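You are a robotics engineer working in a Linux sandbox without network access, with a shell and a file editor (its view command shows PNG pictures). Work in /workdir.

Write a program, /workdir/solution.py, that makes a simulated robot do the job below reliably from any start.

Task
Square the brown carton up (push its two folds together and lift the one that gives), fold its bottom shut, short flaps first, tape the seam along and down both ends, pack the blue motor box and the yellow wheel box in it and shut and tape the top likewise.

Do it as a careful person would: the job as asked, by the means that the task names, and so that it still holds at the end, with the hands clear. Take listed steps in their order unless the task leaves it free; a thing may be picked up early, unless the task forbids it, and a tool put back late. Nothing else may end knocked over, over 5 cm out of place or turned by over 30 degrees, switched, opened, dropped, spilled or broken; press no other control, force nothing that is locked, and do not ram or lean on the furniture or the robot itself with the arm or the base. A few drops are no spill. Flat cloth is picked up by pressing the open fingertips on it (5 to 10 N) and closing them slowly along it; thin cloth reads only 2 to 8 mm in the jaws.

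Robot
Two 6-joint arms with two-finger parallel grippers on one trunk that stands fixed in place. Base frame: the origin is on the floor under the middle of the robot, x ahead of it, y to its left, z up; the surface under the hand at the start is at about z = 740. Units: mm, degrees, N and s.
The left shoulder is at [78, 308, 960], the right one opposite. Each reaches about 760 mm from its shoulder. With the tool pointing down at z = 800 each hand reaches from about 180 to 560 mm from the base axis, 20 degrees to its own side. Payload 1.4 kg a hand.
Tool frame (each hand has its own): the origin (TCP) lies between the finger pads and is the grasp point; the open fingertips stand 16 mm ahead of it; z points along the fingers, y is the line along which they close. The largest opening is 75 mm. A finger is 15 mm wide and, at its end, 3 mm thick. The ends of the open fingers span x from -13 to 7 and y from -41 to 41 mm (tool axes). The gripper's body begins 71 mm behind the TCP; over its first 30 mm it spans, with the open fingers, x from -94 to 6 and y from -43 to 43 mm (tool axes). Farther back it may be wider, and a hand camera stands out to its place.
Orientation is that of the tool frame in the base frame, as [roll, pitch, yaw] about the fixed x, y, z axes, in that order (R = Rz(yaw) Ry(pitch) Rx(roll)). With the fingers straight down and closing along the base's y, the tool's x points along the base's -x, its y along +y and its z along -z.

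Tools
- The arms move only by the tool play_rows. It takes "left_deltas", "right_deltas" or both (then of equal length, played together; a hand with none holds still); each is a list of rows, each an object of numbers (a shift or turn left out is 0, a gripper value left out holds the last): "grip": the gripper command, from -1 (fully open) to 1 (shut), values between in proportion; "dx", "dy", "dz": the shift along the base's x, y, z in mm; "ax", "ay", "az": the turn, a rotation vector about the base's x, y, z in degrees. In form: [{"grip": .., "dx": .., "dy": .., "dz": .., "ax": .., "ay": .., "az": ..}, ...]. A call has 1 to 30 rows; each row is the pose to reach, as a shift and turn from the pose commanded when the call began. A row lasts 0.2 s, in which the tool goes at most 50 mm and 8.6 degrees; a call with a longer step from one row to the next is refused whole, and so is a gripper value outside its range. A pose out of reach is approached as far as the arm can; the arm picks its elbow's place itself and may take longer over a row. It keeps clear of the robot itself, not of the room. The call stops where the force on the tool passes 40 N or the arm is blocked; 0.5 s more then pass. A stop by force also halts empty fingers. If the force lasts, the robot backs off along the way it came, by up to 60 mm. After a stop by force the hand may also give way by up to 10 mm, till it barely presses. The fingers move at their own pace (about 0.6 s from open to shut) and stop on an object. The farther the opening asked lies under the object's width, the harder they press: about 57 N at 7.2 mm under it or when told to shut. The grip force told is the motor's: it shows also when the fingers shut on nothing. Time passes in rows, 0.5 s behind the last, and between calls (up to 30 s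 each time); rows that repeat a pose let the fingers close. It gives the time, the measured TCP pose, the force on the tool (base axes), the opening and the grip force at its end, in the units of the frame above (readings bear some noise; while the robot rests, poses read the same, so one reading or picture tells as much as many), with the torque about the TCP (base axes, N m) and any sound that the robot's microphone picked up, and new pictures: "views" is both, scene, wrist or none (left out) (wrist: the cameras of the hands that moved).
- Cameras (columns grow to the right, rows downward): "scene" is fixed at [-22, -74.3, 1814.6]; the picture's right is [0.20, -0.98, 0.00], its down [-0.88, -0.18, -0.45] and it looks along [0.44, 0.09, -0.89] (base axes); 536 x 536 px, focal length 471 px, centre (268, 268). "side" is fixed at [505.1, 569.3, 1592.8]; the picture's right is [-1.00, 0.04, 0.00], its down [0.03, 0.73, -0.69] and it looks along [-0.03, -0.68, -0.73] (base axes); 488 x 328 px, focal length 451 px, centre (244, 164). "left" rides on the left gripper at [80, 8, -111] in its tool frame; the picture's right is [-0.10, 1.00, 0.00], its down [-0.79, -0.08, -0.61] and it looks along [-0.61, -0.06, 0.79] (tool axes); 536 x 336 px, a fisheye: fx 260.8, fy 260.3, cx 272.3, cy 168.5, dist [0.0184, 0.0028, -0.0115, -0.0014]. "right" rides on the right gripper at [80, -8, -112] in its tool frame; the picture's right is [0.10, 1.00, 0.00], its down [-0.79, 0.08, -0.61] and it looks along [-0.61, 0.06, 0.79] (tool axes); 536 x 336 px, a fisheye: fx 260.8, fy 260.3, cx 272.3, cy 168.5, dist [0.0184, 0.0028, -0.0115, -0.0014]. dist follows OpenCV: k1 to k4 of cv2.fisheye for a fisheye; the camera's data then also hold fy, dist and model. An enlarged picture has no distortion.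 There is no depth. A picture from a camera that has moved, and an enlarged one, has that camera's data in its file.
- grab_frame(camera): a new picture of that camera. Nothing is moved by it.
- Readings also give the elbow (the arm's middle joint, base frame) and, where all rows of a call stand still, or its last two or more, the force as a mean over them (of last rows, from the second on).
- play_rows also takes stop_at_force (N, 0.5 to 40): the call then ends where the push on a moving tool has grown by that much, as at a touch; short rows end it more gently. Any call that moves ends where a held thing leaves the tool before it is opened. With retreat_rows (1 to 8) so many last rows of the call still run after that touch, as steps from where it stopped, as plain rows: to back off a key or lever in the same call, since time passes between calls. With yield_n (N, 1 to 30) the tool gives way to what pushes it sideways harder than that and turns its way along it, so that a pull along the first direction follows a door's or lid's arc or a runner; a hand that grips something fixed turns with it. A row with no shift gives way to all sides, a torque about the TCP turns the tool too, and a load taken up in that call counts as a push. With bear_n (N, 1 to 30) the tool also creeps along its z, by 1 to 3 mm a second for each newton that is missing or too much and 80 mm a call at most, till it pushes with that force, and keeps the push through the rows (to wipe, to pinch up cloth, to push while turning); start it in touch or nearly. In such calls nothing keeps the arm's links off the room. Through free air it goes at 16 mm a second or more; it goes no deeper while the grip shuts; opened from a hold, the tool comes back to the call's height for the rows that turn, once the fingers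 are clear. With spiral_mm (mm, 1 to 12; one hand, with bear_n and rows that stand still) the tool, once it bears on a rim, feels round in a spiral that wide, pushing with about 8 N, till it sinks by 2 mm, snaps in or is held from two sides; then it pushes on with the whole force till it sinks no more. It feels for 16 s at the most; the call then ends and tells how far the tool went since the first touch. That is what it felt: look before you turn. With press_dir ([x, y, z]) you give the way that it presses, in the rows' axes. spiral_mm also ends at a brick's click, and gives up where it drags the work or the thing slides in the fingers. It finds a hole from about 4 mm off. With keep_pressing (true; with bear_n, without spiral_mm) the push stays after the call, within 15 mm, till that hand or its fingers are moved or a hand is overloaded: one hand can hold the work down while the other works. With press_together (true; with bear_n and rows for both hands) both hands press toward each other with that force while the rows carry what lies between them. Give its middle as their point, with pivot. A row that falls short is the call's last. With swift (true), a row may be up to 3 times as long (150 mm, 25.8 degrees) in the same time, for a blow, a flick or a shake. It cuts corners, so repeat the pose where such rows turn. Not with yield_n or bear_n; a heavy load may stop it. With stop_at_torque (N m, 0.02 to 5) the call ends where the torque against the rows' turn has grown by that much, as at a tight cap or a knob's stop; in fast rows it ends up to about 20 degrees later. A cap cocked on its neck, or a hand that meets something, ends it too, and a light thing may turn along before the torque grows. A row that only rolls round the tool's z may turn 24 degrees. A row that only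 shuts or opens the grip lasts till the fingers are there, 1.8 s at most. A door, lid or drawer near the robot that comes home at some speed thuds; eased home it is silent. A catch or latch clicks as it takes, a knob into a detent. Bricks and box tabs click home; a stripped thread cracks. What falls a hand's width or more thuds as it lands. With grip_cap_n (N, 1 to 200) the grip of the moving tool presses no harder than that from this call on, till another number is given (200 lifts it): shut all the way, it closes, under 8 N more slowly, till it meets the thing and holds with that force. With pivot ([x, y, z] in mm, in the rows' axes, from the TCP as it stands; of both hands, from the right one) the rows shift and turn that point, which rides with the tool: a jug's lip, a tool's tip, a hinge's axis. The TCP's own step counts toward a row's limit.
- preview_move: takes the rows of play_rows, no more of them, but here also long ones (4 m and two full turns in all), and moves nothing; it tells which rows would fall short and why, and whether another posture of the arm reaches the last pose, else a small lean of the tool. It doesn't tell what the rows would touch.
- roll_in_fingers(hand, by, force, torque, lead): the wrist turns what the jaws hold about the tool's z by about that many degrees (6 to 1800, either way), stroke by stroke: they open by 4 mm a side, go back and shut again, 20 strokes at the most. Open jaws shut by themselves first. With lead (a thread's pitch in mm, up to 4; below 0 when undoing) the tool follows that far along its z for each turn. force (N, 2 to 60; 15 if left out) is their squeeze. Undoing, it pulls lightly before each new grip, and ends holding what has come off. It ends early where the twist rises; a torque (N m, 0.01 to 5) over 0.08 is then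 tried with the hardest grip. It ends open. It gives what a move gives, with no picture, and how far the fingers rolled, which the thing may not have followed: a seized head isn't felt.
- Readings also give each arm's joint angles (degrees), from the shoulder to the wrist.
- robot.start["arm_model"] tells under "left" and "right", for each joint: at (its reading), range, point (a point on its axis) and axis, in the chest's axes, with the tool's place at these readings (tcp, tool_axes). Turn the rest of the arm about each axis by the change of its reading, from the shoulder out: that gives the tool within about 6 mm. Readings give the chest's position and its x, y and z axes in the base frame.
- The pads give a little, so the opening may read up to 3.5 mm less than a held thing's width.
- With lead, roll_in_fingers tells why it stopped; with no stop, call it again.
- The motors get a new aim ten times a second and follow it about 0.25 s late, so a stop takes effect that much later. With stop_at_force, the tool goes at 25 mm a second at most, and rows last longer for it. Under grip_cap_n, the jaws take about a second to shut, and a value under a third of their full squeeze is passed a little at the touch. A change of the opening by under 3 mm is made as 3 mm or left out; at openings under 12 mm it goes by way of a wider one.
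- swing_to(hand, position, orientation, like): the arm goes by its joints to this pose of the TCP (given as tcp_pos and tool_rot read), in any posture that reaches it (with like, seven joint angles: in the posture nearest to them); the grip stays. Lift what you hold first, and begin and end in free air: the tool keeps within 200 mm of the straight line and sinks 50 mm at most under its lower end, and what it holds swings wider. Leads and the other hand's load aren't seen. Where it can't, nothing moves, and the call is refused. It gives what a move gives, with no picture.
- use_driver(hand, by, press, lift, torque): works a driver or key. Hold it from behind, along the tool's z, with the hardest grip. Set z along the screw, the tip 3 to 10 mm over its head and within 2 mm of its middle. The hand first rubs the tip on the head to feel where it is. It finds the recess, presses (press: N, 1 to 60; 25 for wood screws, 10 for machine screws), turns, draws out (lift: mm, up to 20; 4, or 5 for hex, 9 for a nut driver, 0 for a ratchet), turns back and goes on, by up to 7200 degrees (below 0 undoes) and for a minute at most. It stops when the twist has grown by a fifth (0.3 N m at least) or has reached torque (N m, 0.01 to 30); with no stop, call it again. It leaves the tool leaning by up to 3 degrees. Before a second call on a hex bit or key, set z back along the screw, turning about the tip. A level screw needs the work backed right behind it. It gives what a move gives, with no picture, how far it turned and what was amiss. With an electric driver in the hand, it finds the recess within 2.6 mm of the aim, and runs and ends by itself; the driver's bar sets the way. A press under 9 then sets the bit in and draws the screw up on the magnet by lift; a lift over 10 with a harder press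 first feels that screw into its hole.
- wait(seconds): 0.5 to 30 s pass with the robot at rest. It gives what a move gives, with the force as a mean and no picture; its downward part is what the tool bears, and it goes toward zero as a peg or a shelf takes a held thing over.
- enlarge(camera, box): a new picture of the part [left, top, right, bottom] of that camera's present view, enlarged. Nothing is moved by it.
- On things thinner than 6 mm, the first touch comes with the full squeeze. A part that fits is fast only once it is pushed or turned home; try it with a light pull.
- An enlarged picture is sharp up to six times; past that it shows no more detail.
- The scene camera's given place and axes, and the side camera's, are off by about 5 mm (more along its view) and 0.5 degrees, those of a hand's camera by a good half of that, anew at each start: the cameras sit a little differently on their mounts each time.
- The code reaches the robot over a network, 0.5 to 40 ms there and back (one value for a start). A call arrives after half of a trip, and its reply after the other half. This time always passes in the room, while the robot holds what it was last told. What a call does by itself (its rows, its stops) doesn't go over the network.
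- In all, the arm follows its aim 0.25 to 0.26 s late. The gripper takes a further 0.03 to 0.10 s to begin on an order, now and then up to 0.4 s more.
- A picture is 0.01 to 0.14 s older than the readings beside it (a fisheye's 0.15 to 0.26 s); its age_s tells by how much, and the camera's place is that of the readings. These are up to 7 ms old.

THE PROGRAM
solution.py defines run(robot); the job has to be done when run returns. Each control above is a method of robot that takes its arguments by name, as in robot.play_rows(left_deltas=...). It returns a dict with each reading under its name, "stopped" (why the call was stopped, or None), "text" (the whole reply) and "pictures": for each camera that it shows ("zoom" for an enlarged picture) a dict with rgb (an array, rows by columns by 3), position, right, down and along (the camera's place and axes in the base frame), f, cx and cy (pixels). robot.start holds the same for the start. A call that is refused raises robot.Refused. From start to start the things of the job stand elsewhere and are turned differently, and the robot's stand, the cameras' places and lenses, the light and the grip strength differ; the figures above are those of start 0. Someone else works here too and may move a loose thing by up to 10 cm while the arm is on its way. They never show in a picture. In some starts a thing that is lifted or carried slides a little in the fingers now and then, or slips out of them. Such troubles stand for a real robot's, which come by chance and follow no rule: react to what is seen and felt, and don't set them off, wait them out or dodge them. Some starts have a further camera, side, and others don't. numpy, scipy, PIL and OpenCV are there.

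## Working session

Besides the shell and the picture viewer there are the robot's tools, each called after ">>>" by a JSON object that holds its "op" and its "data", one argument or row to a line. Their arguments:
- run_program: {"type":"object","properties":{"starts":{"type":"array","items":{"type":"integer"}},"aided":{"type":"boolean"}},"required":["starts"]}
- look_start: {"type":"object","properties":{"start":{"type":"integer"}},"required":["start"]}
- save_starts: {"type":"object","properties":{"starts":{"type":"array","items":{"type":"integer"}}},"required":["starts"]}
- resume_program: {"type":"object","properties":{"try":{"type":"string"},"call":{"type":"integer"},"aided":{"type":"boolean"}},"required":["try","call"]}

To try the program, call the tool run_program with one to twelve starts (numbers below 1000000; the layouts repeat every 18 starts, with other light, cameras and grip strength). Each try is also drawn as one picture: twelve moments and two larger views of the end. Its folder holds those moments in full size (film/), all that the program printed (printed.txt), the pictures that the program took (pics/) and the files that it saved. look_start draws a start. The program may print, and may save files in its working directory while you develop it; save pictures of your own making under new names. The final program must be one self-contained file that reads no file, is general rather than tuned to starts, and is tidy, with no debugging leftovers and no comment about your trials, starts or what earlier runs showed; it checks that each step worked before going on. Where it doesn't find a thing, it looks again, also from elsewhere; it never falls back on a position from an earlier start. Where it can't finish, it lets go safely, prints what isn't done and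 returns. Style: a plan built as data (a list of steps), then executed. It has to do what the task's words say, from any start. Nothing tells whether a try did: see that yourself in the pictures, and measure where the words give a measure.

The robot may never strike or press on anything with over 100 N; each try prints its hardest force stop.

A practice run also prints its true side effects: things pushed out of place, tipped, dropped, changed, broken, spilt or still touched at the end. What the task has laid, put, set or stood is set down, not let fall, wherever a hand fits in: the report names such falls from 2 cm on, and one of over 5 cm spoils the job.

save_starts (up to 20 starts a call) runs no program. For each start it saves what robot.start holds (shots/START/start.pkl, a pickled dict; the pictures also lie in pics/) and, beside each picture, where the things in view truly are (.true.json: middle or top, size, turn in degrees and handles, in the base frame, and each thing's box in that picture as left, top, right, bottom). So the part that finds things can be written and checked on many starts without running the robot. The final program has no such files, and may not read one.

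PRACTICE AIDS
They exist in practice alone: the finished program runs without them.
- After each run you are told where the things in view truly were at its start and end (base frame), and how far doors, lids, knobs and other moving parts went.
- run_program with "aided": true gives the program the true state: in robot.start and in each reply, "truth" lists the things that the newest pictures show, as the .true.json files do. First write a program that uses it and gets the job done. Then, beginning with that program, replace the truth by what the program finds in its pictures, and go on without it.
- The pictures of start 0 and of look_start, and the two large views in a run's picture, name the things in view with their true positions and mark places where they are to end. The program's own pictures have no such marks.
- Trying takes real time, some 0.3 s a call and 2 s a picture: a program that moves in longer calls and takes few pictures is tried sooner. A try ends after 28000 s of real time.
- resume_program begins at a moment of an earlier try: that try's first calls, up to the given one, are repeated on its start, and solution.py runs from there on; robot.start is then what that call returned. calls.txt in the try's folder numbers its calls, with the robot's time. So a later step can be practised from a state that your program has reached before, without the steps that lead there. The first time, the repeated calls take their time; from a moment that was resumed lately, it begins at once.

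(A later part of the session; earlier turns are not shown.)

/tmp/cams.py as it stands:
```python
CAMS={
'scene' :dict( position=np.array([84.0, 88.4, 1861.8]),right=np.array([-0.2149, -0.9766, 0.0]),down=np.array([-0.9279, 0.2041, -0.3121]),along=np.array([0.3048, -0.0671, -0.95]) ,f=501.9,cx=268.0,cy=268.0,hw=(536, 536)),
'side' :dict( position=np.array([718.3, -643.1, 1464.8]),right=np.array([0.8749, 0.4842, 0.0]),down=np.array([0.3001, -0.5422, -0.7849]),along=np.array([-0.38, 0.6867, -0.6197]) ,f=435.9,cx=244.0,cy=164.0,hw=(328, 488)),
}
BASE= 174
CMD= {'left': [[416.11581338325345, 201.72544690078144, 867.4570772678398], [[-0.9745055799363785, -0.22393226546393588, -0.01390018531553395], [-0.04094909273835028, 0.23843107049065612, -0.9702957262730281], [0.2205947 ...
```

```bash
cd /workdir; cat src/70_job.py; cat dev/head.py dev/mk2.sh dev/dry2.py dev/f3.py
```

```text
# ---------------------------------------------------------------------------------------------- job

def leaning(hand, at, z):
    """A tool orientation with the camera turned towards the arm's mount, or down."""
    return axes(z, unit((MOUNT[hand] - at) * FLAT) - 0.8 * UP)


class Job:
    def __init__(self, robot):
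        self.hands = Hands(robot)
        self.bench = self.carton = self.gun = None
        self.boxes = {}
        self.load = {hand: () for hand in SIDE}

    # ---- moving about

    def room(self, without=()):
        things = [self.bench, self.gun, *self.boxes.values()]
        return TRUNK + [solid for thing in things if thing is not None and not any(thing is w for w in without)
                        for solid in thing.bulk()]

    def travel(self, goals):
        """Brings the hands through free air to their joint angles, one after the other."""
        hands = self.hands
        room = self.room() + self.carton.bulk()
        options = []
        for order in (list(goals), list(goals)[::-1])[:len(goals)]:
            q = {hand: hands.q(hand) for hand in SIDE}
            legs = []
            for hand in order:
                other = arm_solids(OTHER[hand], q[OTHER[hand]], hands.width(OTHER[hand]))
                legs.append((hand, *route(hand, q[hand], goals[hand], room + other, hands.width(hand), self.load[hand])))
                q[hand] = goals[hand]
            options.append((min(clear for _, _, clear in legs), legs))
            if options[-1][0] > 12:
                break
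        clear, legs = max(options, key=lambda option: option[0])
        self.log('route', round(clear))
        if clear < -3:
            raise Trouble('no free way for the arm')
        for hand, path, _ in legs:
            hands.follow({hand: path[2::2]}, pace=35)

    def checked(self, strokes):
        self.log('margins', {hand: (round(s.margin), round(s.cost)) for hand, s in strokes.items()})
        if min(stroke.margin for stroke in strokes.values()) < -3:
            raise Trouble('the hands cannot reach there')
        return strokes

    def start(self, strokes, width):
        """Sets the jaws and goes to the first station of the strokes."""
        self.checked(strokes)
        self.hands.jaws(strokes, width)
        self.travel({hand: stroke.q[0] for hand, stroke in strokes.items()})

    def play(self, strokes, first, last=None, pace=10, rest=0):
        self.hands.follow({hand: stroke.q[first:last] for hand, stroke in strokes.items()}, pace, rest)

    # ---- turning the carton

    def couple_strokes(self, carton, yaw):
        """Two finger tips push on opposite walls, off their middles, and so turn the carton."""
        way = np.sign(yaw - carton.yaw)
        steps = np.linspace(carton.yaw, yaw, 2 + int(abs(yaw - carton.yaw) / 12))
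        options = []
        for long_wall in (False, True):
            strokes = {}
            for hand, side in SIDE.items():
                def station(angle, gap=0, rise=0):
                    now = carton._replace(yaw=angle)
                    if long_wall:
                        inward = -side * way * now.across
                        at = side * 92 * now.along - inward * (HALF_WIDE + CARD + 3 + gap)
                    else:
                        inward = -side * now.along
                        at = -side * way * 60 * now.across - inward * (HALF_LONG + CARD + 3 + gap)
                    at = carton.centre + at + UP * (carton.rim - 25 + rise)
                    outward = unit((at - MOUNT[hand]) * FLAT)
                    return Station(at, leaning(hand, at, inward + 0.7 * outward - UP), 0.5 * inward, 0, now.solids())
                stations = [station(steps[0], 45, 30), station(steps[0], 20)] + [station(a) for a in steps] \
                    + [station(yaw, 20), station(yaw, 45, 30)]
                strokes[hand] = aim(hand, stations, self.room(), lean=(50, 50, 110))
            options.append(strokes)
        return min(options, key=lambda strokes: sum(stroke.cost for stroke in strokes.values()))

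    def couple(self, yaw):
        strokes = self.couple_strokes(self.carton, yaw)
        self.start(strokes, 0)
        self.play(strokes, 1)
        self.carton = self.carton._replace(yaw=yaw)

    def swing_strokes(self, before, pins):
        """Two finger tips hold the carton by its end walls like an axle. Pins are (point, yaw, gap, force)."""
        strokes = {}
        for hand, side in SIDE.items():
            stations = []
            for at, yaw, gap, force in pins:
                inward = -side * heading(yaw)
                stations.append(Station(at - inward * (HALF_LONG + CARD + 2 + gap),
                                        axes(inward, -heading(yaw - 90)), force * inward))
            strokes[hand] = aim(hand, stations, self.room(), lean=(14, 14, 120), rounds=14)
        return strokes


    # ---- folding

    def short_strokes(self, carton):
        """The edge of one pad folds each short flap in, and on past level so that it stays there."""
        #       angle, distance from the hinge, gap, force, tilt of the tool
        folding = [(0, 125, 25, 0, 25), (0, 68, 14, 0, 25), (0, 68, 0, 0, 25), (15, 68, 0, 2.5, 25),
                   (30, 68, 0, 2.5, 25), (45, 66, 0, 2.5, 25), (60, 62, 0, 2.5, 25), (75, 58, 0, 3, 25),
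                   (90, 52, 0, 3, 25), (107, 48, 0, 4, 20), (125, 48, 0, 5, 10), (140, 48, 0, 6, 5)]
        leaving = [(107, 48, 0, 0, 20), (70, 55, 0, 0, 25), (25, 115, 0, 0, 25)]
        strokes = {}
        for hand, side in SIDE.items():
            hinge, inward = carton.hinge('short', side)
            stations = []
            for k, (angle, reach, gap, force, tilt) in enumerate(folding + leaving):
                if carton.end == 'top' and hand == 'left' and angle > 115:
                    angle, force, tilt = 115, 5, 15
                normal = mix(UP, inward, angle + 90)
                at = hinge + reach * mix(UP, inward, angle) - (CARD + gap) * normal - 18 * carton.across
                pitch = np.interp(at[2] - carton.rim, (0, 70), (0, 15))
                R = axes(mix(mix(-UP, inward, tilt), carton.across, pitch), -carton.across)
                shape = carton._replace(short=angle if k < len(folding) else max(angle, 85))
                stations.append(Station(at, R, force * normal, 40, shape.solids()))
            strokes[hand] = aim(hand, stations, self.room(), vec(0, 20 * side, 16), lean=(14, 25, 25))
        return strokes, len(folding)

    def long_strokes(self, carton):
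        """Shut finger tips fold the long flaps in from both sides."""
        folding = [(0, 70, 55, 0), (0, 60, 20, 0), (0, 60, 0, 0), (15, 60, 0, 3), (30, 60, 0, 3), (45, 60, 0, 3),
                   (60, 60, 0, 3), (75, 60, 0, 3), (92, 55, 0, 5)]
        leaving = [(60, 60, 0, 0), (35, 80, 0, 0), (10, 100, 30, 0)]
        between = block(carton.centre + UP * (carton.rim + 330), carton.yaw, 500, 10, 500)
        strokes = {}
        for hand, side in SIDE.items():
            hinge, inward = carton.hinge('long', side)
            stations = []
            for k, (angle, reach, gap, force) in enumerate(folding + leaving):
                normal = mix(UP, inward, angle + 90)
                at = hinge + reach * mix(UP, inward, angle) - (CARD + 3 + gap) * normal
                outward = unit((at - MOUNT[hand]) * FLAT)
                shape = carton._replace(short=90, long=angle if k < len(folding) else max(angle, 53))
                stations.append(Station(at, leaning(hand, at, inward + 0.5 * outward - UP), force * normal, 0,
                                        shape.solids() + [between]))
            strokes[hand] = aim(hand, stations, self.room(), lean=(35, 35, 110))
        return strokes, len(folding)


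    # ---- boxes

    def grasp_strokes(self, box, hand, flip, pitch, offset, room):
        """The open jaws come down over the box's width, pitched about their own line."""
        R = turn(UP * (box.yaw + flip)) @ axes(-UP, vec(1, 0, 0)) @ turn(vec(0, pitch, 0))
        at = box.centre + UP * (TABLE + box.lengths[2] - 8) + heading(box.yaw + flip) * offset
        stations = [Station(at - R[:, 2] * back + UP * rise, R, width=WIDEST, solids=box.bulk())
                    for back, rise in ((50, 40), (35, 0), (0, 0), (0, 15), (0, 90))]
        return aim(hand, stations, room, 0 * UP, lean=(25, 0, 25), drift=0, loath=0.06, rounds=5)

    @staticmethod
    def box_load(box, pitch, offset):
        R = axes(-UP, vec(1, 0, 0)) @ turn(vec(0, pitch, 0))
        return np.array([(*(vec(s - offset, 0, 8 - box.lengths[2] / 2) @ R), 32) for s in (-20, 20)])

    def pack_stroke(self, carton, box, hand, flip, pitch, offset, first):
        """Sets a box down beside the carton's middle line; the first one is then pushed to the wall."""
        R = turn(UP * (carton.yaw + flip)) @ axes(-UP, vec(1, 0, 0)) @ turn(vec(0, pitch, 0))
        at = carton.centre + 14 * carton.along + heading(carton.yaw + flip) * offset \
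            + UP * (TABLE + 2 * CARD + box.lengths[2] - 8)
        width = box.lengths[1]
        moves = [(12 if first else -14, rise, width + 10) for rise in (205, 150, 100, 50, 10, -2)]
        if first:
            moves += [(12, 34, width + 10), (-26, 34, 0), (-26, 8, 0), (28, 8, 0), (15, 40, 0)]
        moves += [(0 if first else -14, rise, moves[-1][2]) for rise in (100, 185)]
        return aim(hand, [Station(at + carton.across * side + UP * rise, R, width=opening, solids=carton.shaft(),
                                  loose=np.interp(rise, (50, 205), (0, 1)))
                          for side, rise, opening in moves], self.room([box]), 0 * UP, lean=(28, 28, 0), drift=0, rounds=4)

    def pack_plan(self, carton, box, first):
        plans = []
        for hand in SIDE:
            for pitch in (0, -8, 8, 16):
                for offset in (0, -14, 14):
                    pack = min((self.pack_stroke(carton, box, hand, flip, pitch, offset, first) for flip in (0, 180)),
                               key=lambda stroke: stroke.cost)
                    plans.append((pack.cost + 0.02 * offset ** 2, hand, pitch, offset, pack))
        plans.sort(key=lambda plan: plan[0])
        best = None
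        for cost, hand, pitch, offset, pack in plans:
            if best and cost > best[0] or pack.margin < -3:
                continue
            for flip in (0, 180):
                grasp = self.grasp_strokes(box, hand, flip, pitch, offset, self.room([box]) + carton.bulk())
                if best is None or cost + grasp.cost < best[0]:
                    best = cost + grasp.cost, hand, grasp, pack, self.box_load(box, pitch, offset), pitch, offset
        return best

    def pack(self, name, first):
        box = self.boxes[name]
        cost, hand, grasp, pack, load, pitch, offset = self.pack_plan(self.carton, box, first)
        self.log(name, hand, pitch, offset)
        self.start({hand: grasp}, WIDEST)
        self.play({hand: grasp}, 1, 3)
        self.hands.jaws([hand], 0, grip_cap_n=20)
        self.st('gripped', [hand])
        del self.boxes[name]
        self.load[hand] = load
        self.play({hand: grasp}, 3, rest=2)
        self.st('lifted', [hand])
        self.checked({hand: pack})
        self.travel({hand: pack.q[0]})
        self.play({hand: pack}, 1, 6)
        self.st('down', [hand])
        self.peek()
        self.hands.jaws([hand], box.lengths[1] + 10)
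        self.load[hand] = ()
        if first:
            self.play({hand: pack}, 6, 7)
            self.hands.jaws([hand], 0)
        self.play({hand: pack}, 6 + first)

    def hold_stroke(self, carton):
        """The left hand keeps its short flap down, pressing near the hinge."""
        hinge, inward = carton.hinge('short', 1)
        at = hinge + 24 * inward + 30 * carton.across + UP * (CARD + 3)
        solids = carton._replace(short=90).solids() + carton._replace(short=90, long=45).solids()[7:]
        return aim('left', [Station(at + UP * rise - inward * back, leaning('left', at, inward - UP), -force * UP, 0, solids)
                              for rise, back, force in ((70, 40, 0), (25, 0, 0), (-2, 0, 7))],
                   self.room(), lean=(25, 25, 60))



# ===== dev =====
import json
from PIL import Image
np.set_printoptions(precision=1,suppress=True,linewidth=170)
class Count:
    def __init__(s,r): s.r=r; s.n=BASE; s.start=r.start; s.Refused=getattr(r,'Refused',Exception); s.T={}; s.tr(r.start)
    def tr(s,r):
        for t in r.get('truth') or []: s.T[t['name']]=t
    def __getattr__(s,k):
        f=getattr(s.r,k)
        def g(**kw):
            s.n+=1; r=f(**kw); s.tr(r); return r
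        return g
class Dev(Job):
    def __init__(s,robot):
        s.r=Count(robot); super().__init__(s.r); s.k=0; s.cl=[]
        if CMD: s.hands.told={h:(np.array(c[0]),np.array(c[1])) for h,c in CMD.items()}
        send=s.hands.send
        def wrapped(*a,**k):
            try: send(*a,**k)
            finally:
                s.cl.append((s.r.n,{h:(c[0].tolist(),c[1].tolist()) for h,c in s.hands.told.items()})); json.dump(s.cl,open('cmd.json','w'))
        s.hands.send=wrapped
        s.cl.append((s.r.n,{h:(c[0].tolist(),c[1].tolist()) for h,c in s.hands.told.items()})); json.dump(s.cl,open('cmd.json','w'))
    def log(s,*a): print('  ',*a)
    def st(s,tag,hs=SIDE):
        o=f'[{s.r.n}] {tag}'
        for h in hs:
            p,R=s.hands.pose(h); c=s.hands.told[h]
            o+=f" |{h[0]} p{p} e{p-c[0]} F{np.array(s.hands.read[h+'_contact_force'])} w{s.hands.width(h):.1f}"
        print(o,s.hands.heard); s.hands.heard=''
    def shot(s,cam,at,sz=500):
        if cam not in CAMS: return
        c=CAMS[cam]; d=np.asarray(at,float)-c['position']; z=d@c['along']; px=np.array([c['cx']+c['f']*(d@c['right'])/z,c['cy']+c['f']*(d@c['down'])/z])
        H,W=c['hw']; hs=min(sz/2*c['f']/z,H/2-1); px=np.clip(px,[hs,hs],[W-hs,H-hs])
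        p=s.r.enlarge(camera=cam,box=[int(px[0]-hs),int(px[1]-hs),int(px[0]+hs),int(px[1]+hs)])['pictures']['zoom']
        s.k+=1; Image.fromarray(p['rgb']).save(f'x{s.k:02d}_{cam[:2]}.png')
    def peek(s,at=None,sz=500,cams=('side','scene')):
        if at is None: at=s.carton.centre+UP*860
        s.r.T={}
        for c in cams: s.shot(c,at,sz)
        T=s.r.T; i=T.get('brown carton inside',{})
        print(f'  [{s.r.n}]',' '.join(''.join(w[0] for w in k.split()[2:])+':%d'%t['now'] for k,t in sorted(T.items()) if 'now' in t),'in',i.get('top'),i.get('yaw'),'front',*[T.get('brown carton',{}).get(k) for k in('centre','tilt')],*[(k[0],T[k]['centre'],T[k]['yaw']) for k in BOXES if k in T])
#!/bin/bash
# mk2.sh EXP START [RUN CALL]: solution.py = src/*.py + dev/head.py + dev/EXP.py
cd /workdir
python3 - <<Q > /tmp/cams.py
import pickle,json,glob,os
s=pickle.load(open('shots/$2/start.pkl','rb'))
print('CAMS={')
for c in ('scene','side'):
    if c not in s['pictures']: continue
    p=s['pictures'][c]
    print(repr(c),':dict(',','.join(f"{k}=np.array({p[k].tolist()})" for k in ('position','right','down','along')),f",f={p['f']},cx={p['cx']},cy={p['cy']},hw={p['rgb'].shape[:2]}),")
print('}')
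call=int('0$4'); cmd=None
if '$3':
    f=glob.glob('runs/$3_*')[0]+'/cmd.json'
    if os.path.exists(f):
        L=[e for e in json.load(open(f)) if e[0]<=call]
        if L: cmd=L[-1][1]
print('BASE=',call); print('CMD=',cmd)
Q
cat src/*.py /tmp/cams.py dev/head.py dev/$1.py > solution.py
import sys,pickle,os,time
src=open('/workdir/solution.py').read(); os.chdir('/tmp'); exec(src)
class Mock:
    def __init__(s):
        s.start=pickle.load(open('/workdir/shots/9/start.pkl','rb')); s.st=dict(s.start)
        if CMD:
            for h,c in CMD.items(): s.st[h+'_tcp_pos']=c[0]; s.st[h+'_tool_rot']=Rotation.from_matrix(np.array(c[1])).as_euler('xyz',degrees=True)
        s.start=dict(s.st)
    def play_rows(s,**kw):
        for h in SIDE:
            if h+'_deltas' in kw:
                r=kw[h+'_deltas'][-1]
                s.st[h+'_tcp_pos']=np.array(s.st[h+'_tcp_pos'])+[r[k] for k in('dx','dy','dz')]
                s.st[h+'_tool_rot']=Rotation.from_matrix(turn([r[k] for k in('ax','ay','az')])@Rotation.from_euler('xyz',s.st[h+'_tool_rot'],degrees=True).as_matrix()).as_euler('xyz',degrees=True)
                if 'grip' in r: s.st[h+'_width']=37.5*(1-r['grip'])
        return {**s.st,'stopped':None,'text':''}
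    def wait(s,**kw): return {**s.st,'stopped':None,'text':''}
    def grab_frame(s,camera): return s.st
    def enlarge(s,**kw): return {'pictures':{'zoom':s.st['pictures']['scene']}}
Dev.peek=Dev.st=lambda *a,**k:None
t=time.time(); run(Mock()); print('dry ok %.0f s'%(time.time()-t))
def run(robot):
    j=Dev(robot); H=j.hands
    j.bench=Bench(vec(683,0,0),vec(1,0,0)); j.carton=Carton(vec(389,10,0),92,'top'); j.gun=Gun(vec(480,-388,0),88)
    j.boxes={'blue motor box':Box(vec(545,365,0),-132,BOXES['blue motor box']),'yellow wheel box':Box(vec(311,380,0),75,BOXES['yellow wheel box'])}
    j.pack('blue motor box',True); j.peek(); j.pack('yellow wheel box',False); j.peek()
    s,n=j.short_strokes(j.carton); j.start(s,40); j.play(s,1,n,pace=8); j.peek(); H.wait(10); j.play(s,n,pace=15); j.peek()
    j.carton=j.carton._replace(short=72)
    j.couple(159); j.peek()
```

```bash
cd /workdir; cat dev/cam.py dev/xb.py dev/gun.py dev/dv.py dev/show.py dev/lay.py
```

```text
import cv2


def project(pic, pts):
    """Pixels of base-frame points in a picture, and their depth."""
    d = np.asarray(pts, float) - pic['position']
    x, y, z = d @ pic['right'], d @ pic['down'], d @ pic['along']
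    if pic.get('model') == 'fisheye':
        r = np.hypot(x, y) + 1e-9
        a = np.arctan2(r, z)
        k = pic['dist']
        a = a * (1 + k[0] * a ** 2 + k[1] * a ** 4 + k[2] * a ** 6 + k[3] * a ** 8)
        x, y = x * a / r, y * a / r
    else:
        x, y = x / np.maximum(z, 1e-3), y / np.maximum(z, 1e-3)
    return np.stack([pic['cx'] + pic['f'] * x - 0.5, pic['cy'] + pic.get('fy', pic['f']) * y - 0.5], -1), z


def rays(pic, px):
    px = np.asarray(px, float)
    x = (px[..., 0] + 0.5 - pic['cx']) / pic['f']
    y = (px[..., 1] + 0.5 - pic['cy']) / pic.get('fy', pic['f'])
    z = np.ones_like(x)
    if pic.get('model') == 'fisheye':
        r = np.hypot(x, y) + 1e-9
        a, k = r.copy(), pic['dist']
        for _ in range(8):
            a = r / (1 + k[0] * a ** 2 + k[1] * a ** 4 + k[2] * a ** 6 + k[3] * a ** 8)
        x, y, z = x / r * np.sin(a), y / r * np.sin(a), np.cos(a)
    d = x[..., None] * pic['right'] + y[..., None] * pic['down'] + z[..., None] * pic['along']
    return d / np.linalg.norm(d, axis=-1, keepdims=True)


def on_level(pic, px, z):
    d = rays(pic, px)
    return pic['position'] + d * ((z - pic['position'][2]) / d[..., 2])[..., None]


def sample(pic, pts, image=None):
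    px, depth = project(pic, pts)
    px[depth <= 0] = -9
    px = px.astype(np.float32)
    return cv2.remap(pic['rgb'] if image is None else image, px[..., 0], px[..., 1], cv2.INTER_LINEAR)
from PIL import Image
import json
np.set_printoptions(precision=1,suppress=True,linewidth=170)
class Count:
    def __init__(s,r): s.r=r; s.n=BASE; s.start=r.start
    def __getattr__(s,k):
        f=getattr(s.r,k)
        def g(**kw): s.n+=1; return f(**kw)
        return g
class X:
    """experiment helper"""
    def __init__(s,robot,cmd=None):
        s.r=Count(robot); s.log=[]; s.last=dict(robot.start); s.n=0
        s.cmd={h:s.pose(h) for h in SIDE}
        if CMD: s.cmd={h:(np.array(c[0]),np.array(c[1])) for h,c in CMD.items()}
        if cmd: s.cmd.update(cmd)
        s.save()
        s.T={}
        s.tr(robot.start)
    def save(s):
        s.log.append((s.r.n,{h:(c[0].tolist(),c[1].tolist()) for h,c in s.cmd.items()})); json.dump(s.log,open('cmd.json','w'))
    def tr(s,r):
        if r.get('truth'): s.T={t['name']:t for t in r['truth']}
    def pose(s,h): return np.array(s.last[h+'_tcp_pos'],float),from_rpy(s.last[h+'_tool_rot'])
    def upd(s,r):
        s.last.update(r); s.tr(r); return r
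    def st(s,tag,hs=('left','right')):
        o=tag
        for h in hs:
            p,R=s.pose(h)
            o+=f" |{h[0]} p{p} e{p-s.cmd[h][0]} r{rotvec(R@s.cmd[h][1].T)} F{np.array(s.last[h+'_contact_force'])} w{s.last[h+'_width']:.1f}"
        if s.last.get('stopped'): o+=' STOP '+str(s.last['stopped'])[11:110].replace('the force on the tool ','').replace('changed by as much as was asked; the commanded pose now','touch')[:70]
        snd=[l for l in s.last['text'].split('\n') if not l.startswith(('t:','left_','right_','chest','left joints allow','right joints allow','stopped in')) and l!='taken' and 'times; it has' not in l and 'stops so far' not in l]
        print(o,*snd)
    def go(s,tag='',v=30,w=6,hold=0,quiet=False,**kw):
        """left/right = list of (p,R[,grip]) way points"""
        W={h:kw.pop(h) for h in SIDE if h in kw}
        W={h:(x if isinstance(x,list) else [x]) for h,x in W.items()}
        cur={h:s.cmd[h] for h in W}; rows={h:[] for h in W}
        for k in range(max(len(x) for x in W.values())):
            T={h:x[min(k,len(x)-1)] for h,x in W.items()}
            T={h:(cur[h][0] if t[0] is None else np.array(t[0],float),cur[h][1] if t[1] is None else t[1],t[2] if len(t)>2 else None) for h,t in T.items()}
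            n=max(1,*[int(np.ceil(max(np.linalg.norm(T[h][0]-cur[h][0])/v,np.linalg.norm(rotvec(T[h][1]@cur[h][1].T))/w))) for h in W])
            for h in W:
                rv=rotvec(T[h][1]@cur[h][1].T)
                for i in range(1,n+1): rows[h].append((cur[h][0]+(T[h][0]-cur[h][0])*i/n,from_rotvec(rv*i/n)@cur[h][1],T[h][2]))
                cur[h]=T[h][:2]
        for h in W: rows[h]+=[rows[h][-1]]*hold
        N=len(rows[h])
        for h in W:
            m=min(((ik(h,p,R)[1],i) for i,(p,R,g) in enumerate(rows[h])))
            if m[0]<0: print('  IK!',tag,h,m,ik(h,*rows[h][m[1]][:2])[0])
        for a in range(0,N,30):
            args={}
            for h in W:
                out=[]
                for p,R,g in rows[h][a:a+30]:
                    d=p-s.cmd[h][0]; rv=rotvec(R@s.cmd[h][1].T)
                    row=dict(zip(('dx','dy','dz','ax','ay','az'),[round(float(x),3) for x in (*d,*rv)]))
                    if g is not None: row['grip']=float(g)
                    out.append(row)
                args[h+'_deltas']=out
            r=s.upd(s.r.play_rows(**args,**kw))
            for h in W: s.cmd[h]=rows[h][a:a+30][-1][:2]
            if r['stopped'] or 'out of reach' in r['text']:
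                if not (quiet and 'as was asked' in str(r['stopped'])): s.st(tag,W)
                for h in (SIDE if 'measured one' in r['text'] else W): s.cmd[h]=s.pose(h)
                s.save(); return r
            s.save()
        if not quiet: s.st(tag,W)
        return r
    def grip(s,h,g,**kw): return s.go('grip',**{h:(None,None,g)},hold=1,**kw)
    def shot(s,cam,name,at=None,size=300):
        if at is None: r=s.r.grab_frame(camera=cam); p=r['pictures'][cam]
        else:
            if cam in SIDE: c=s.r.grab_frame(camera=cam)['pictures'][cam]
            else: c=CAMS[cam]
            px,z=project(c,at); hs=size/2*c['f']/z; H,Wd=(c['rgb'].shape[:2] if 'rgb' in c else c['hw'])
            hs=min(hs,H/2-1); px=np.clip(px,[hs,hs],[Wd-hs,H-hs])
            r=s.r.enlarge(camera=cam,box=[int(px[0]-hs),int(px[1]-hs),int(px[0]+hs),int(px[1]+hs)]); p=r['pictures']['zoom']
        s.tr(r); s.n+=1
        Image.fromarray(p['rgb']).save(f'x{s.n:02d}_{name}.png')
        return p
    def ang(s,k='wall'):
        for n,t in s.T.items():
            if k=='wall' and n.endswith((' left wall',' right wall')): return t['now']
            if k=='wall' and n.endswith('back wall'): return 180-t['now']
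            if n.endswith(k): return t['now']
    def angles(s):
        print('   ',' '.join(''.join(w[0] for w in k.split()[2:])+':%d'%t['now'] for k,t in sorted(s.T.items()) if 'now' in t),[ (k,t.get('centre'),t.get('yaw'),t.get('tilt')) for k,t in s.T.items() if k in('brown carton',)])
def tipat(p,R): return np.array(p,float)-R@vec(0,0,16),R
def down(az,tilt=0,tdir=None):
    """fingers down, camera side towards azimuth az; tilted so that the fingers point towards tdir"""
    R=axes(-UP,(math.cos(az*D2R),math.sin(az*D2R),0))
    if tilt: R=rot((math.sin(tdir*D2R),-math.cos(tdir*D2R),0),tilt)@R
    return R
def fit(h,p,R,m=4):
    """tip pose, pitched outward as little as the joints need"""
    p=np.array(p,float); r=unit((p-vec(60,300*SIDE[h],0))*(1,1,0)); ax=np.cross(r,UP)
    for a in range(0,60,2):
        for sg in (1,-1):
            T=tipat(p,rot(ax,a*sg)@R)
            if ik(h,*T)[1]>m: return T
    print('nofit',h,p); return tipat(p,R)
def settle(x,h,p,n=2,**kw):
    """bring the reading onto p"""
    for i in range(n):
        e=np.array(p)-x.pose(h)[0]
        if abs(e[2])<0.5 and np.linalg.norm(e)<2: break
        x.go('s',**{h:(x.cmd[h][0]+e,None)},quiet=True,**kw)
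def ctr(x):
    """flat carton: y of the left fold, x of wall"""
    for n,off in (('brown carton',120),('brown carton left wall',85),('brown carton back wall',290),('brown carton right wall',325)):
        if n in x.T: c=x.T[n]['centre']; return c[0],c[1]+off
def gunR(psi,A):
    T=vec(math.cos(psi*D2R),math.sin(psi*D2R),0); w=np.cross(UP,T); a=A*D2R
    u=-UP*math.cos(a)+T*math.sin(a); v=np.cross(w,u)
    return np.column_stack([u,v,w])
def gripR(t,s=1):
    z=vec(math.sin(t*D2R),0,-math.cos(t*D2R)); return axes(z,(s,0,0))
GRIP=vec(-38,-17,-3); ROLLER=vec(141.5,-50.5,0); GT=15
def hold(C,a,along,over,F,pitch=25,gap=0,zt=931):
    """left hand lying across the seam; a = direction towards the left"""
    z=unit(-a*math.cos(pitch*D2R)-UP*math.sin(pitch*D2R)); R=axes(z,-UP); T=np.cross(UP,a)
    P=C+T*along-a*over+UP*(zt+gap)
    return (*loaded('left',P-R@vec(7,0,16),R,-UP*F,P),1)
def jpath(h,A,B,n=12):
    qa,qb=ik(h,*A[:2])[0],ik(h,*B[:2])[0]; oa=A[0]-fk(h,qa)[0]; ob=B[0]-fk(h,qb)[0]
    return [fk(h,qa+(qb-qa)*k/n) for k in range(1,n)]+[B]
def gtool(roller,psi,A):
    Gn=gunR(psi,A); return roller+Gn@(GRIP-ROLLER),Gn@gripR(GT)
def gcmd(roller,psi,A,F=(0,0,0)):
    p,R=gtool(roller,psi,A); Gn=gunR(psi,A)
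    p1,R1=loaded('right',p,R,UP*4.0,roller+Gn@(vec(25,0,0)-ROLLER))
    p2,R2=loaded('right',p,R,F,roller)
    return p1+p2-p,R2@R.T@R1
def groller(x):
    p,R=x.pose('right'); G=R@gripR(GT).T
    return p+G@(ROLLER-GRIP),G
def ginfo(x):
    r,G=groller(x); t=x.T.get('red tape gun',{})
    print('    roller',r,'A %.0f'%(180+math.degrees(math.acos(G[2,0]))),'ctr',r-G@ROLLER,t.get('centre'),'hdl',r+G@(vec(-94,-17,0)-ROLLER),t.get('handles'),[k for k in x.T if 'tape' in k and 'gun' not in k])
FRIC=vec(1.0,1.0,1.0,0.1,0.1,0.1)
def jac(h,p,R,at):
    q=ik(h,p,R)[0]; p0,R0=fk(h,q); loc=R.T@(at-p); J=np.zeros((3,6))
    for i in range(6):
        p1,R1=fk(h,q+np.eye(6)[i]*0.01); J[:,i]=(p1+R1@loc-p0-R0@loc)/(10*D2R)
    return q,J
def gforce(cmd,p,R):
    G=R@gripR(GT).T; r=p+G@(ROLLER-GRIP)
    q,J=jac('right',p,R,r); Jc=jac('right',p,R,p+G@(vec(25,0,0)-GRIP))[1]
    tau=(ik('right',*cmd)[0]-q)*D2R*STIFFNESS-Jc.T@(UP*4.0)
    F=np.linalg.lstsq(J.T/FRIC[:,None],tau/FRIC,rcond=None)[0]
    return F,tau-J.T@F

def dirv(az): return vec(math.cos(az*D2R),math.sin(az*D2R),0)
def straddle(C,T,along,z,F,pitch=55,side=0):
    R=axes(-T*math.sin(pitch*D2R)-UP*math.cos(pitch*D2R),-UP); P=C+T*along+UP*z+np.cross(T,UP)*side
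    return (*loaded('left',P-R@vec(7,0,16),R,-UP*F,P),-1)
def aside(C,T,along,z,F,side=68,pitch=65,turn=45):
    a=np.cross(T,UP); d=-T*math.cos(turn*D2R)-a*math.sin(turn*D2R)
    R=axes(d*math.sin(pitch*D2R)-UP*math.cos(pitch*D2R),-UP); P=C+T*along+UP*z+a*side
    return (*loaded('left',P-R@vec(7,0,16),R,-UP*F,P),1)
import sys,pickle,json,glob,os
exec(open('/workdir/dev/kin.py').read()); exec(open('/workdir/dev/cam.py').read())
from PIL import Image
np.set_printoptions(precision=1,suppress=True,linewidth=170)
def start(i): return pickle.load(open(f'/workdir/shots/{i}/start.pkl','rb'))
def truth(i):
    T={}
    for j in (i,i%18,i%18+18):
        for f in glob.glob(f'/workdir/shots/{j}/pics/*.true.json'):
            for t in json.load(open(f))['things']: T.setdefault(t['name'],t)
    return T
def loadpic(path):
    p=json.load(open(path[:-4]+'.json'))
    for k in ('position','right','down','along','dist'):
        if k in p: p[k]=np.array(p[k])
    p['rgb']=np.array(Image.open(path).convert('RGB')); return p
def grid(ims,n,size=None):
    if size: ims=[cv2.resize(i,size,interpolation=cv2.INTER_AREA) for i in ims]
    h=max(i.shape[0] for i in ims); w=max(i.shape[1] for i in ims)
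    ims=[np.pad(i,((0,h-i.shape[0]),(0,w-i.shape[1]),(0,0))) for i in ims]
    while len(ims)%n: ims.append(ims[0]*0)
    return np.vstack([np.hstack(ims[r:r+n]) for r in range(0,len(ims),n)])
def save(im,name='a'): Image.fromarray(im).save(f'/workdir/v/{name}.png')
def label(im,t): cv2.putText(im,str(t),(5,18),0,0.6,(255,255,0),2); return im
def topview(p,z,x0=-200,x1=1000,y0=-800,y1=800,s=3.0):
    X,Y=np.meshgrid(np.arange(x1,x0,-s),np.arange(y1,y0,-s),indexing='ij')
    im=sample(p,np.stack([X,Y,X*0+z],-1)).copy()
    for x in range(int(np.ceil(x0/100))*100,x1+1,100):
        for y in range(int(np.ceil(y0/100))*100,y1+1,100):
            cv2.circle(im,(int((y1-y)/s),int((x1-x)/s)),2 if (x==0 or y==0) else 1,(255,0,0) if (x==0 or y==0) else (0,255,255),-1)
    return im
def lastrun(k=1): return sorted(glob.glob('/workdir/runs/*'),key=lambda d:int(os.path.basename(d).split('_')[0]))[-k]
def lastzoom(k=-1,run=None): return loadpic(sorted(glob.glob((run or lastrun())+'/pics/*zoom.png'))[k])
def plane(p,o,ex,ey,xr,yr,s=4,step=10):
    X,Y=np.meshgrid(np.arange(*xr,1/s),np.arange(yr[1],yr[0],-1/s))
    im=sample(p,o+X[...,None]*ex+Y[...,None]*ey).copy(); im=np.clip(im*1.4,0,255).astype(np.uint8)
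    for x in range(int(np.ceil(xr[0]/step))*step,xr[1],step):
        for y in range(int(np.ceil(yr[0]/step))*step,yr[1],step):
            cv2.circle(im,(int((x-xr[0])*s),int((yr[1]-y)*s)),2 if (x==0 or y==0) else 1,(255,0,0) if (x==0 or y==0) else (0,255,255),-1)
    return im
exec(open('/workdir/dev/dv.py').read())
d=lastrun(); n=int(sys.argv[1]) if len(sys.argv)>1 else 3; sz=int(sys.argv[2]) if len(sys.argv)>2 else 450
fs=sorted(glob.glob(d+'/x*.png'))
if len(sys.argv)>3: fs=[fs[int(i)-1] for i in sys.argv[3].split(',')]
ims=[]
for f in fs:
    im=np.array(Image.open(f).convert('RGB')); k=sz/max(im.shape[:2]); im=cv2.resize(im,None,fx=k,fy=k,interpolation=cv2.INTER_AREA)
    im=(255*(im/255.)**0.8).astype(np.uint8)
    ims.append(label(im,os.path.basename(f)[1:-4]))
save(grid(ims,n))
exec(open('/workdir/dev/dv.py').read())
def layout(i):
    T=truth(i); L={}
    b=T.get('leaflet')
    for n,off in (('brown carton',120),('brown carton left wall',85),('brown carton back wall',290),('brown carton right wall',325)):
        if n in T:
            c=np.array(T[n]['centre'][:2]+[0.]); break
    yaw=T['brown carton inside']['yaw'] if 'brown carton inside' in T else T[n]['yaw']
    return T,n,c,off,yaw
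if __name__=='__main__':
    for i in range(18):
        T,n,c,off,yaw=layout(i)
        f=lambda k:(None if k not in T else ([int(v) for v in (T[k].get('centre') or T[k].get('top'))[:2]],int(T[k].get('yaw',0))))
        print(i,n[12:],c[:2],yaw,'brd',f('leaflet'),'gun',f('red tape gun'),'b',f('blue motor box'),'y',f('yellow wheel box'),'side' in start(i)['pictures'],'side' in start(i+18)['pictures'])
```

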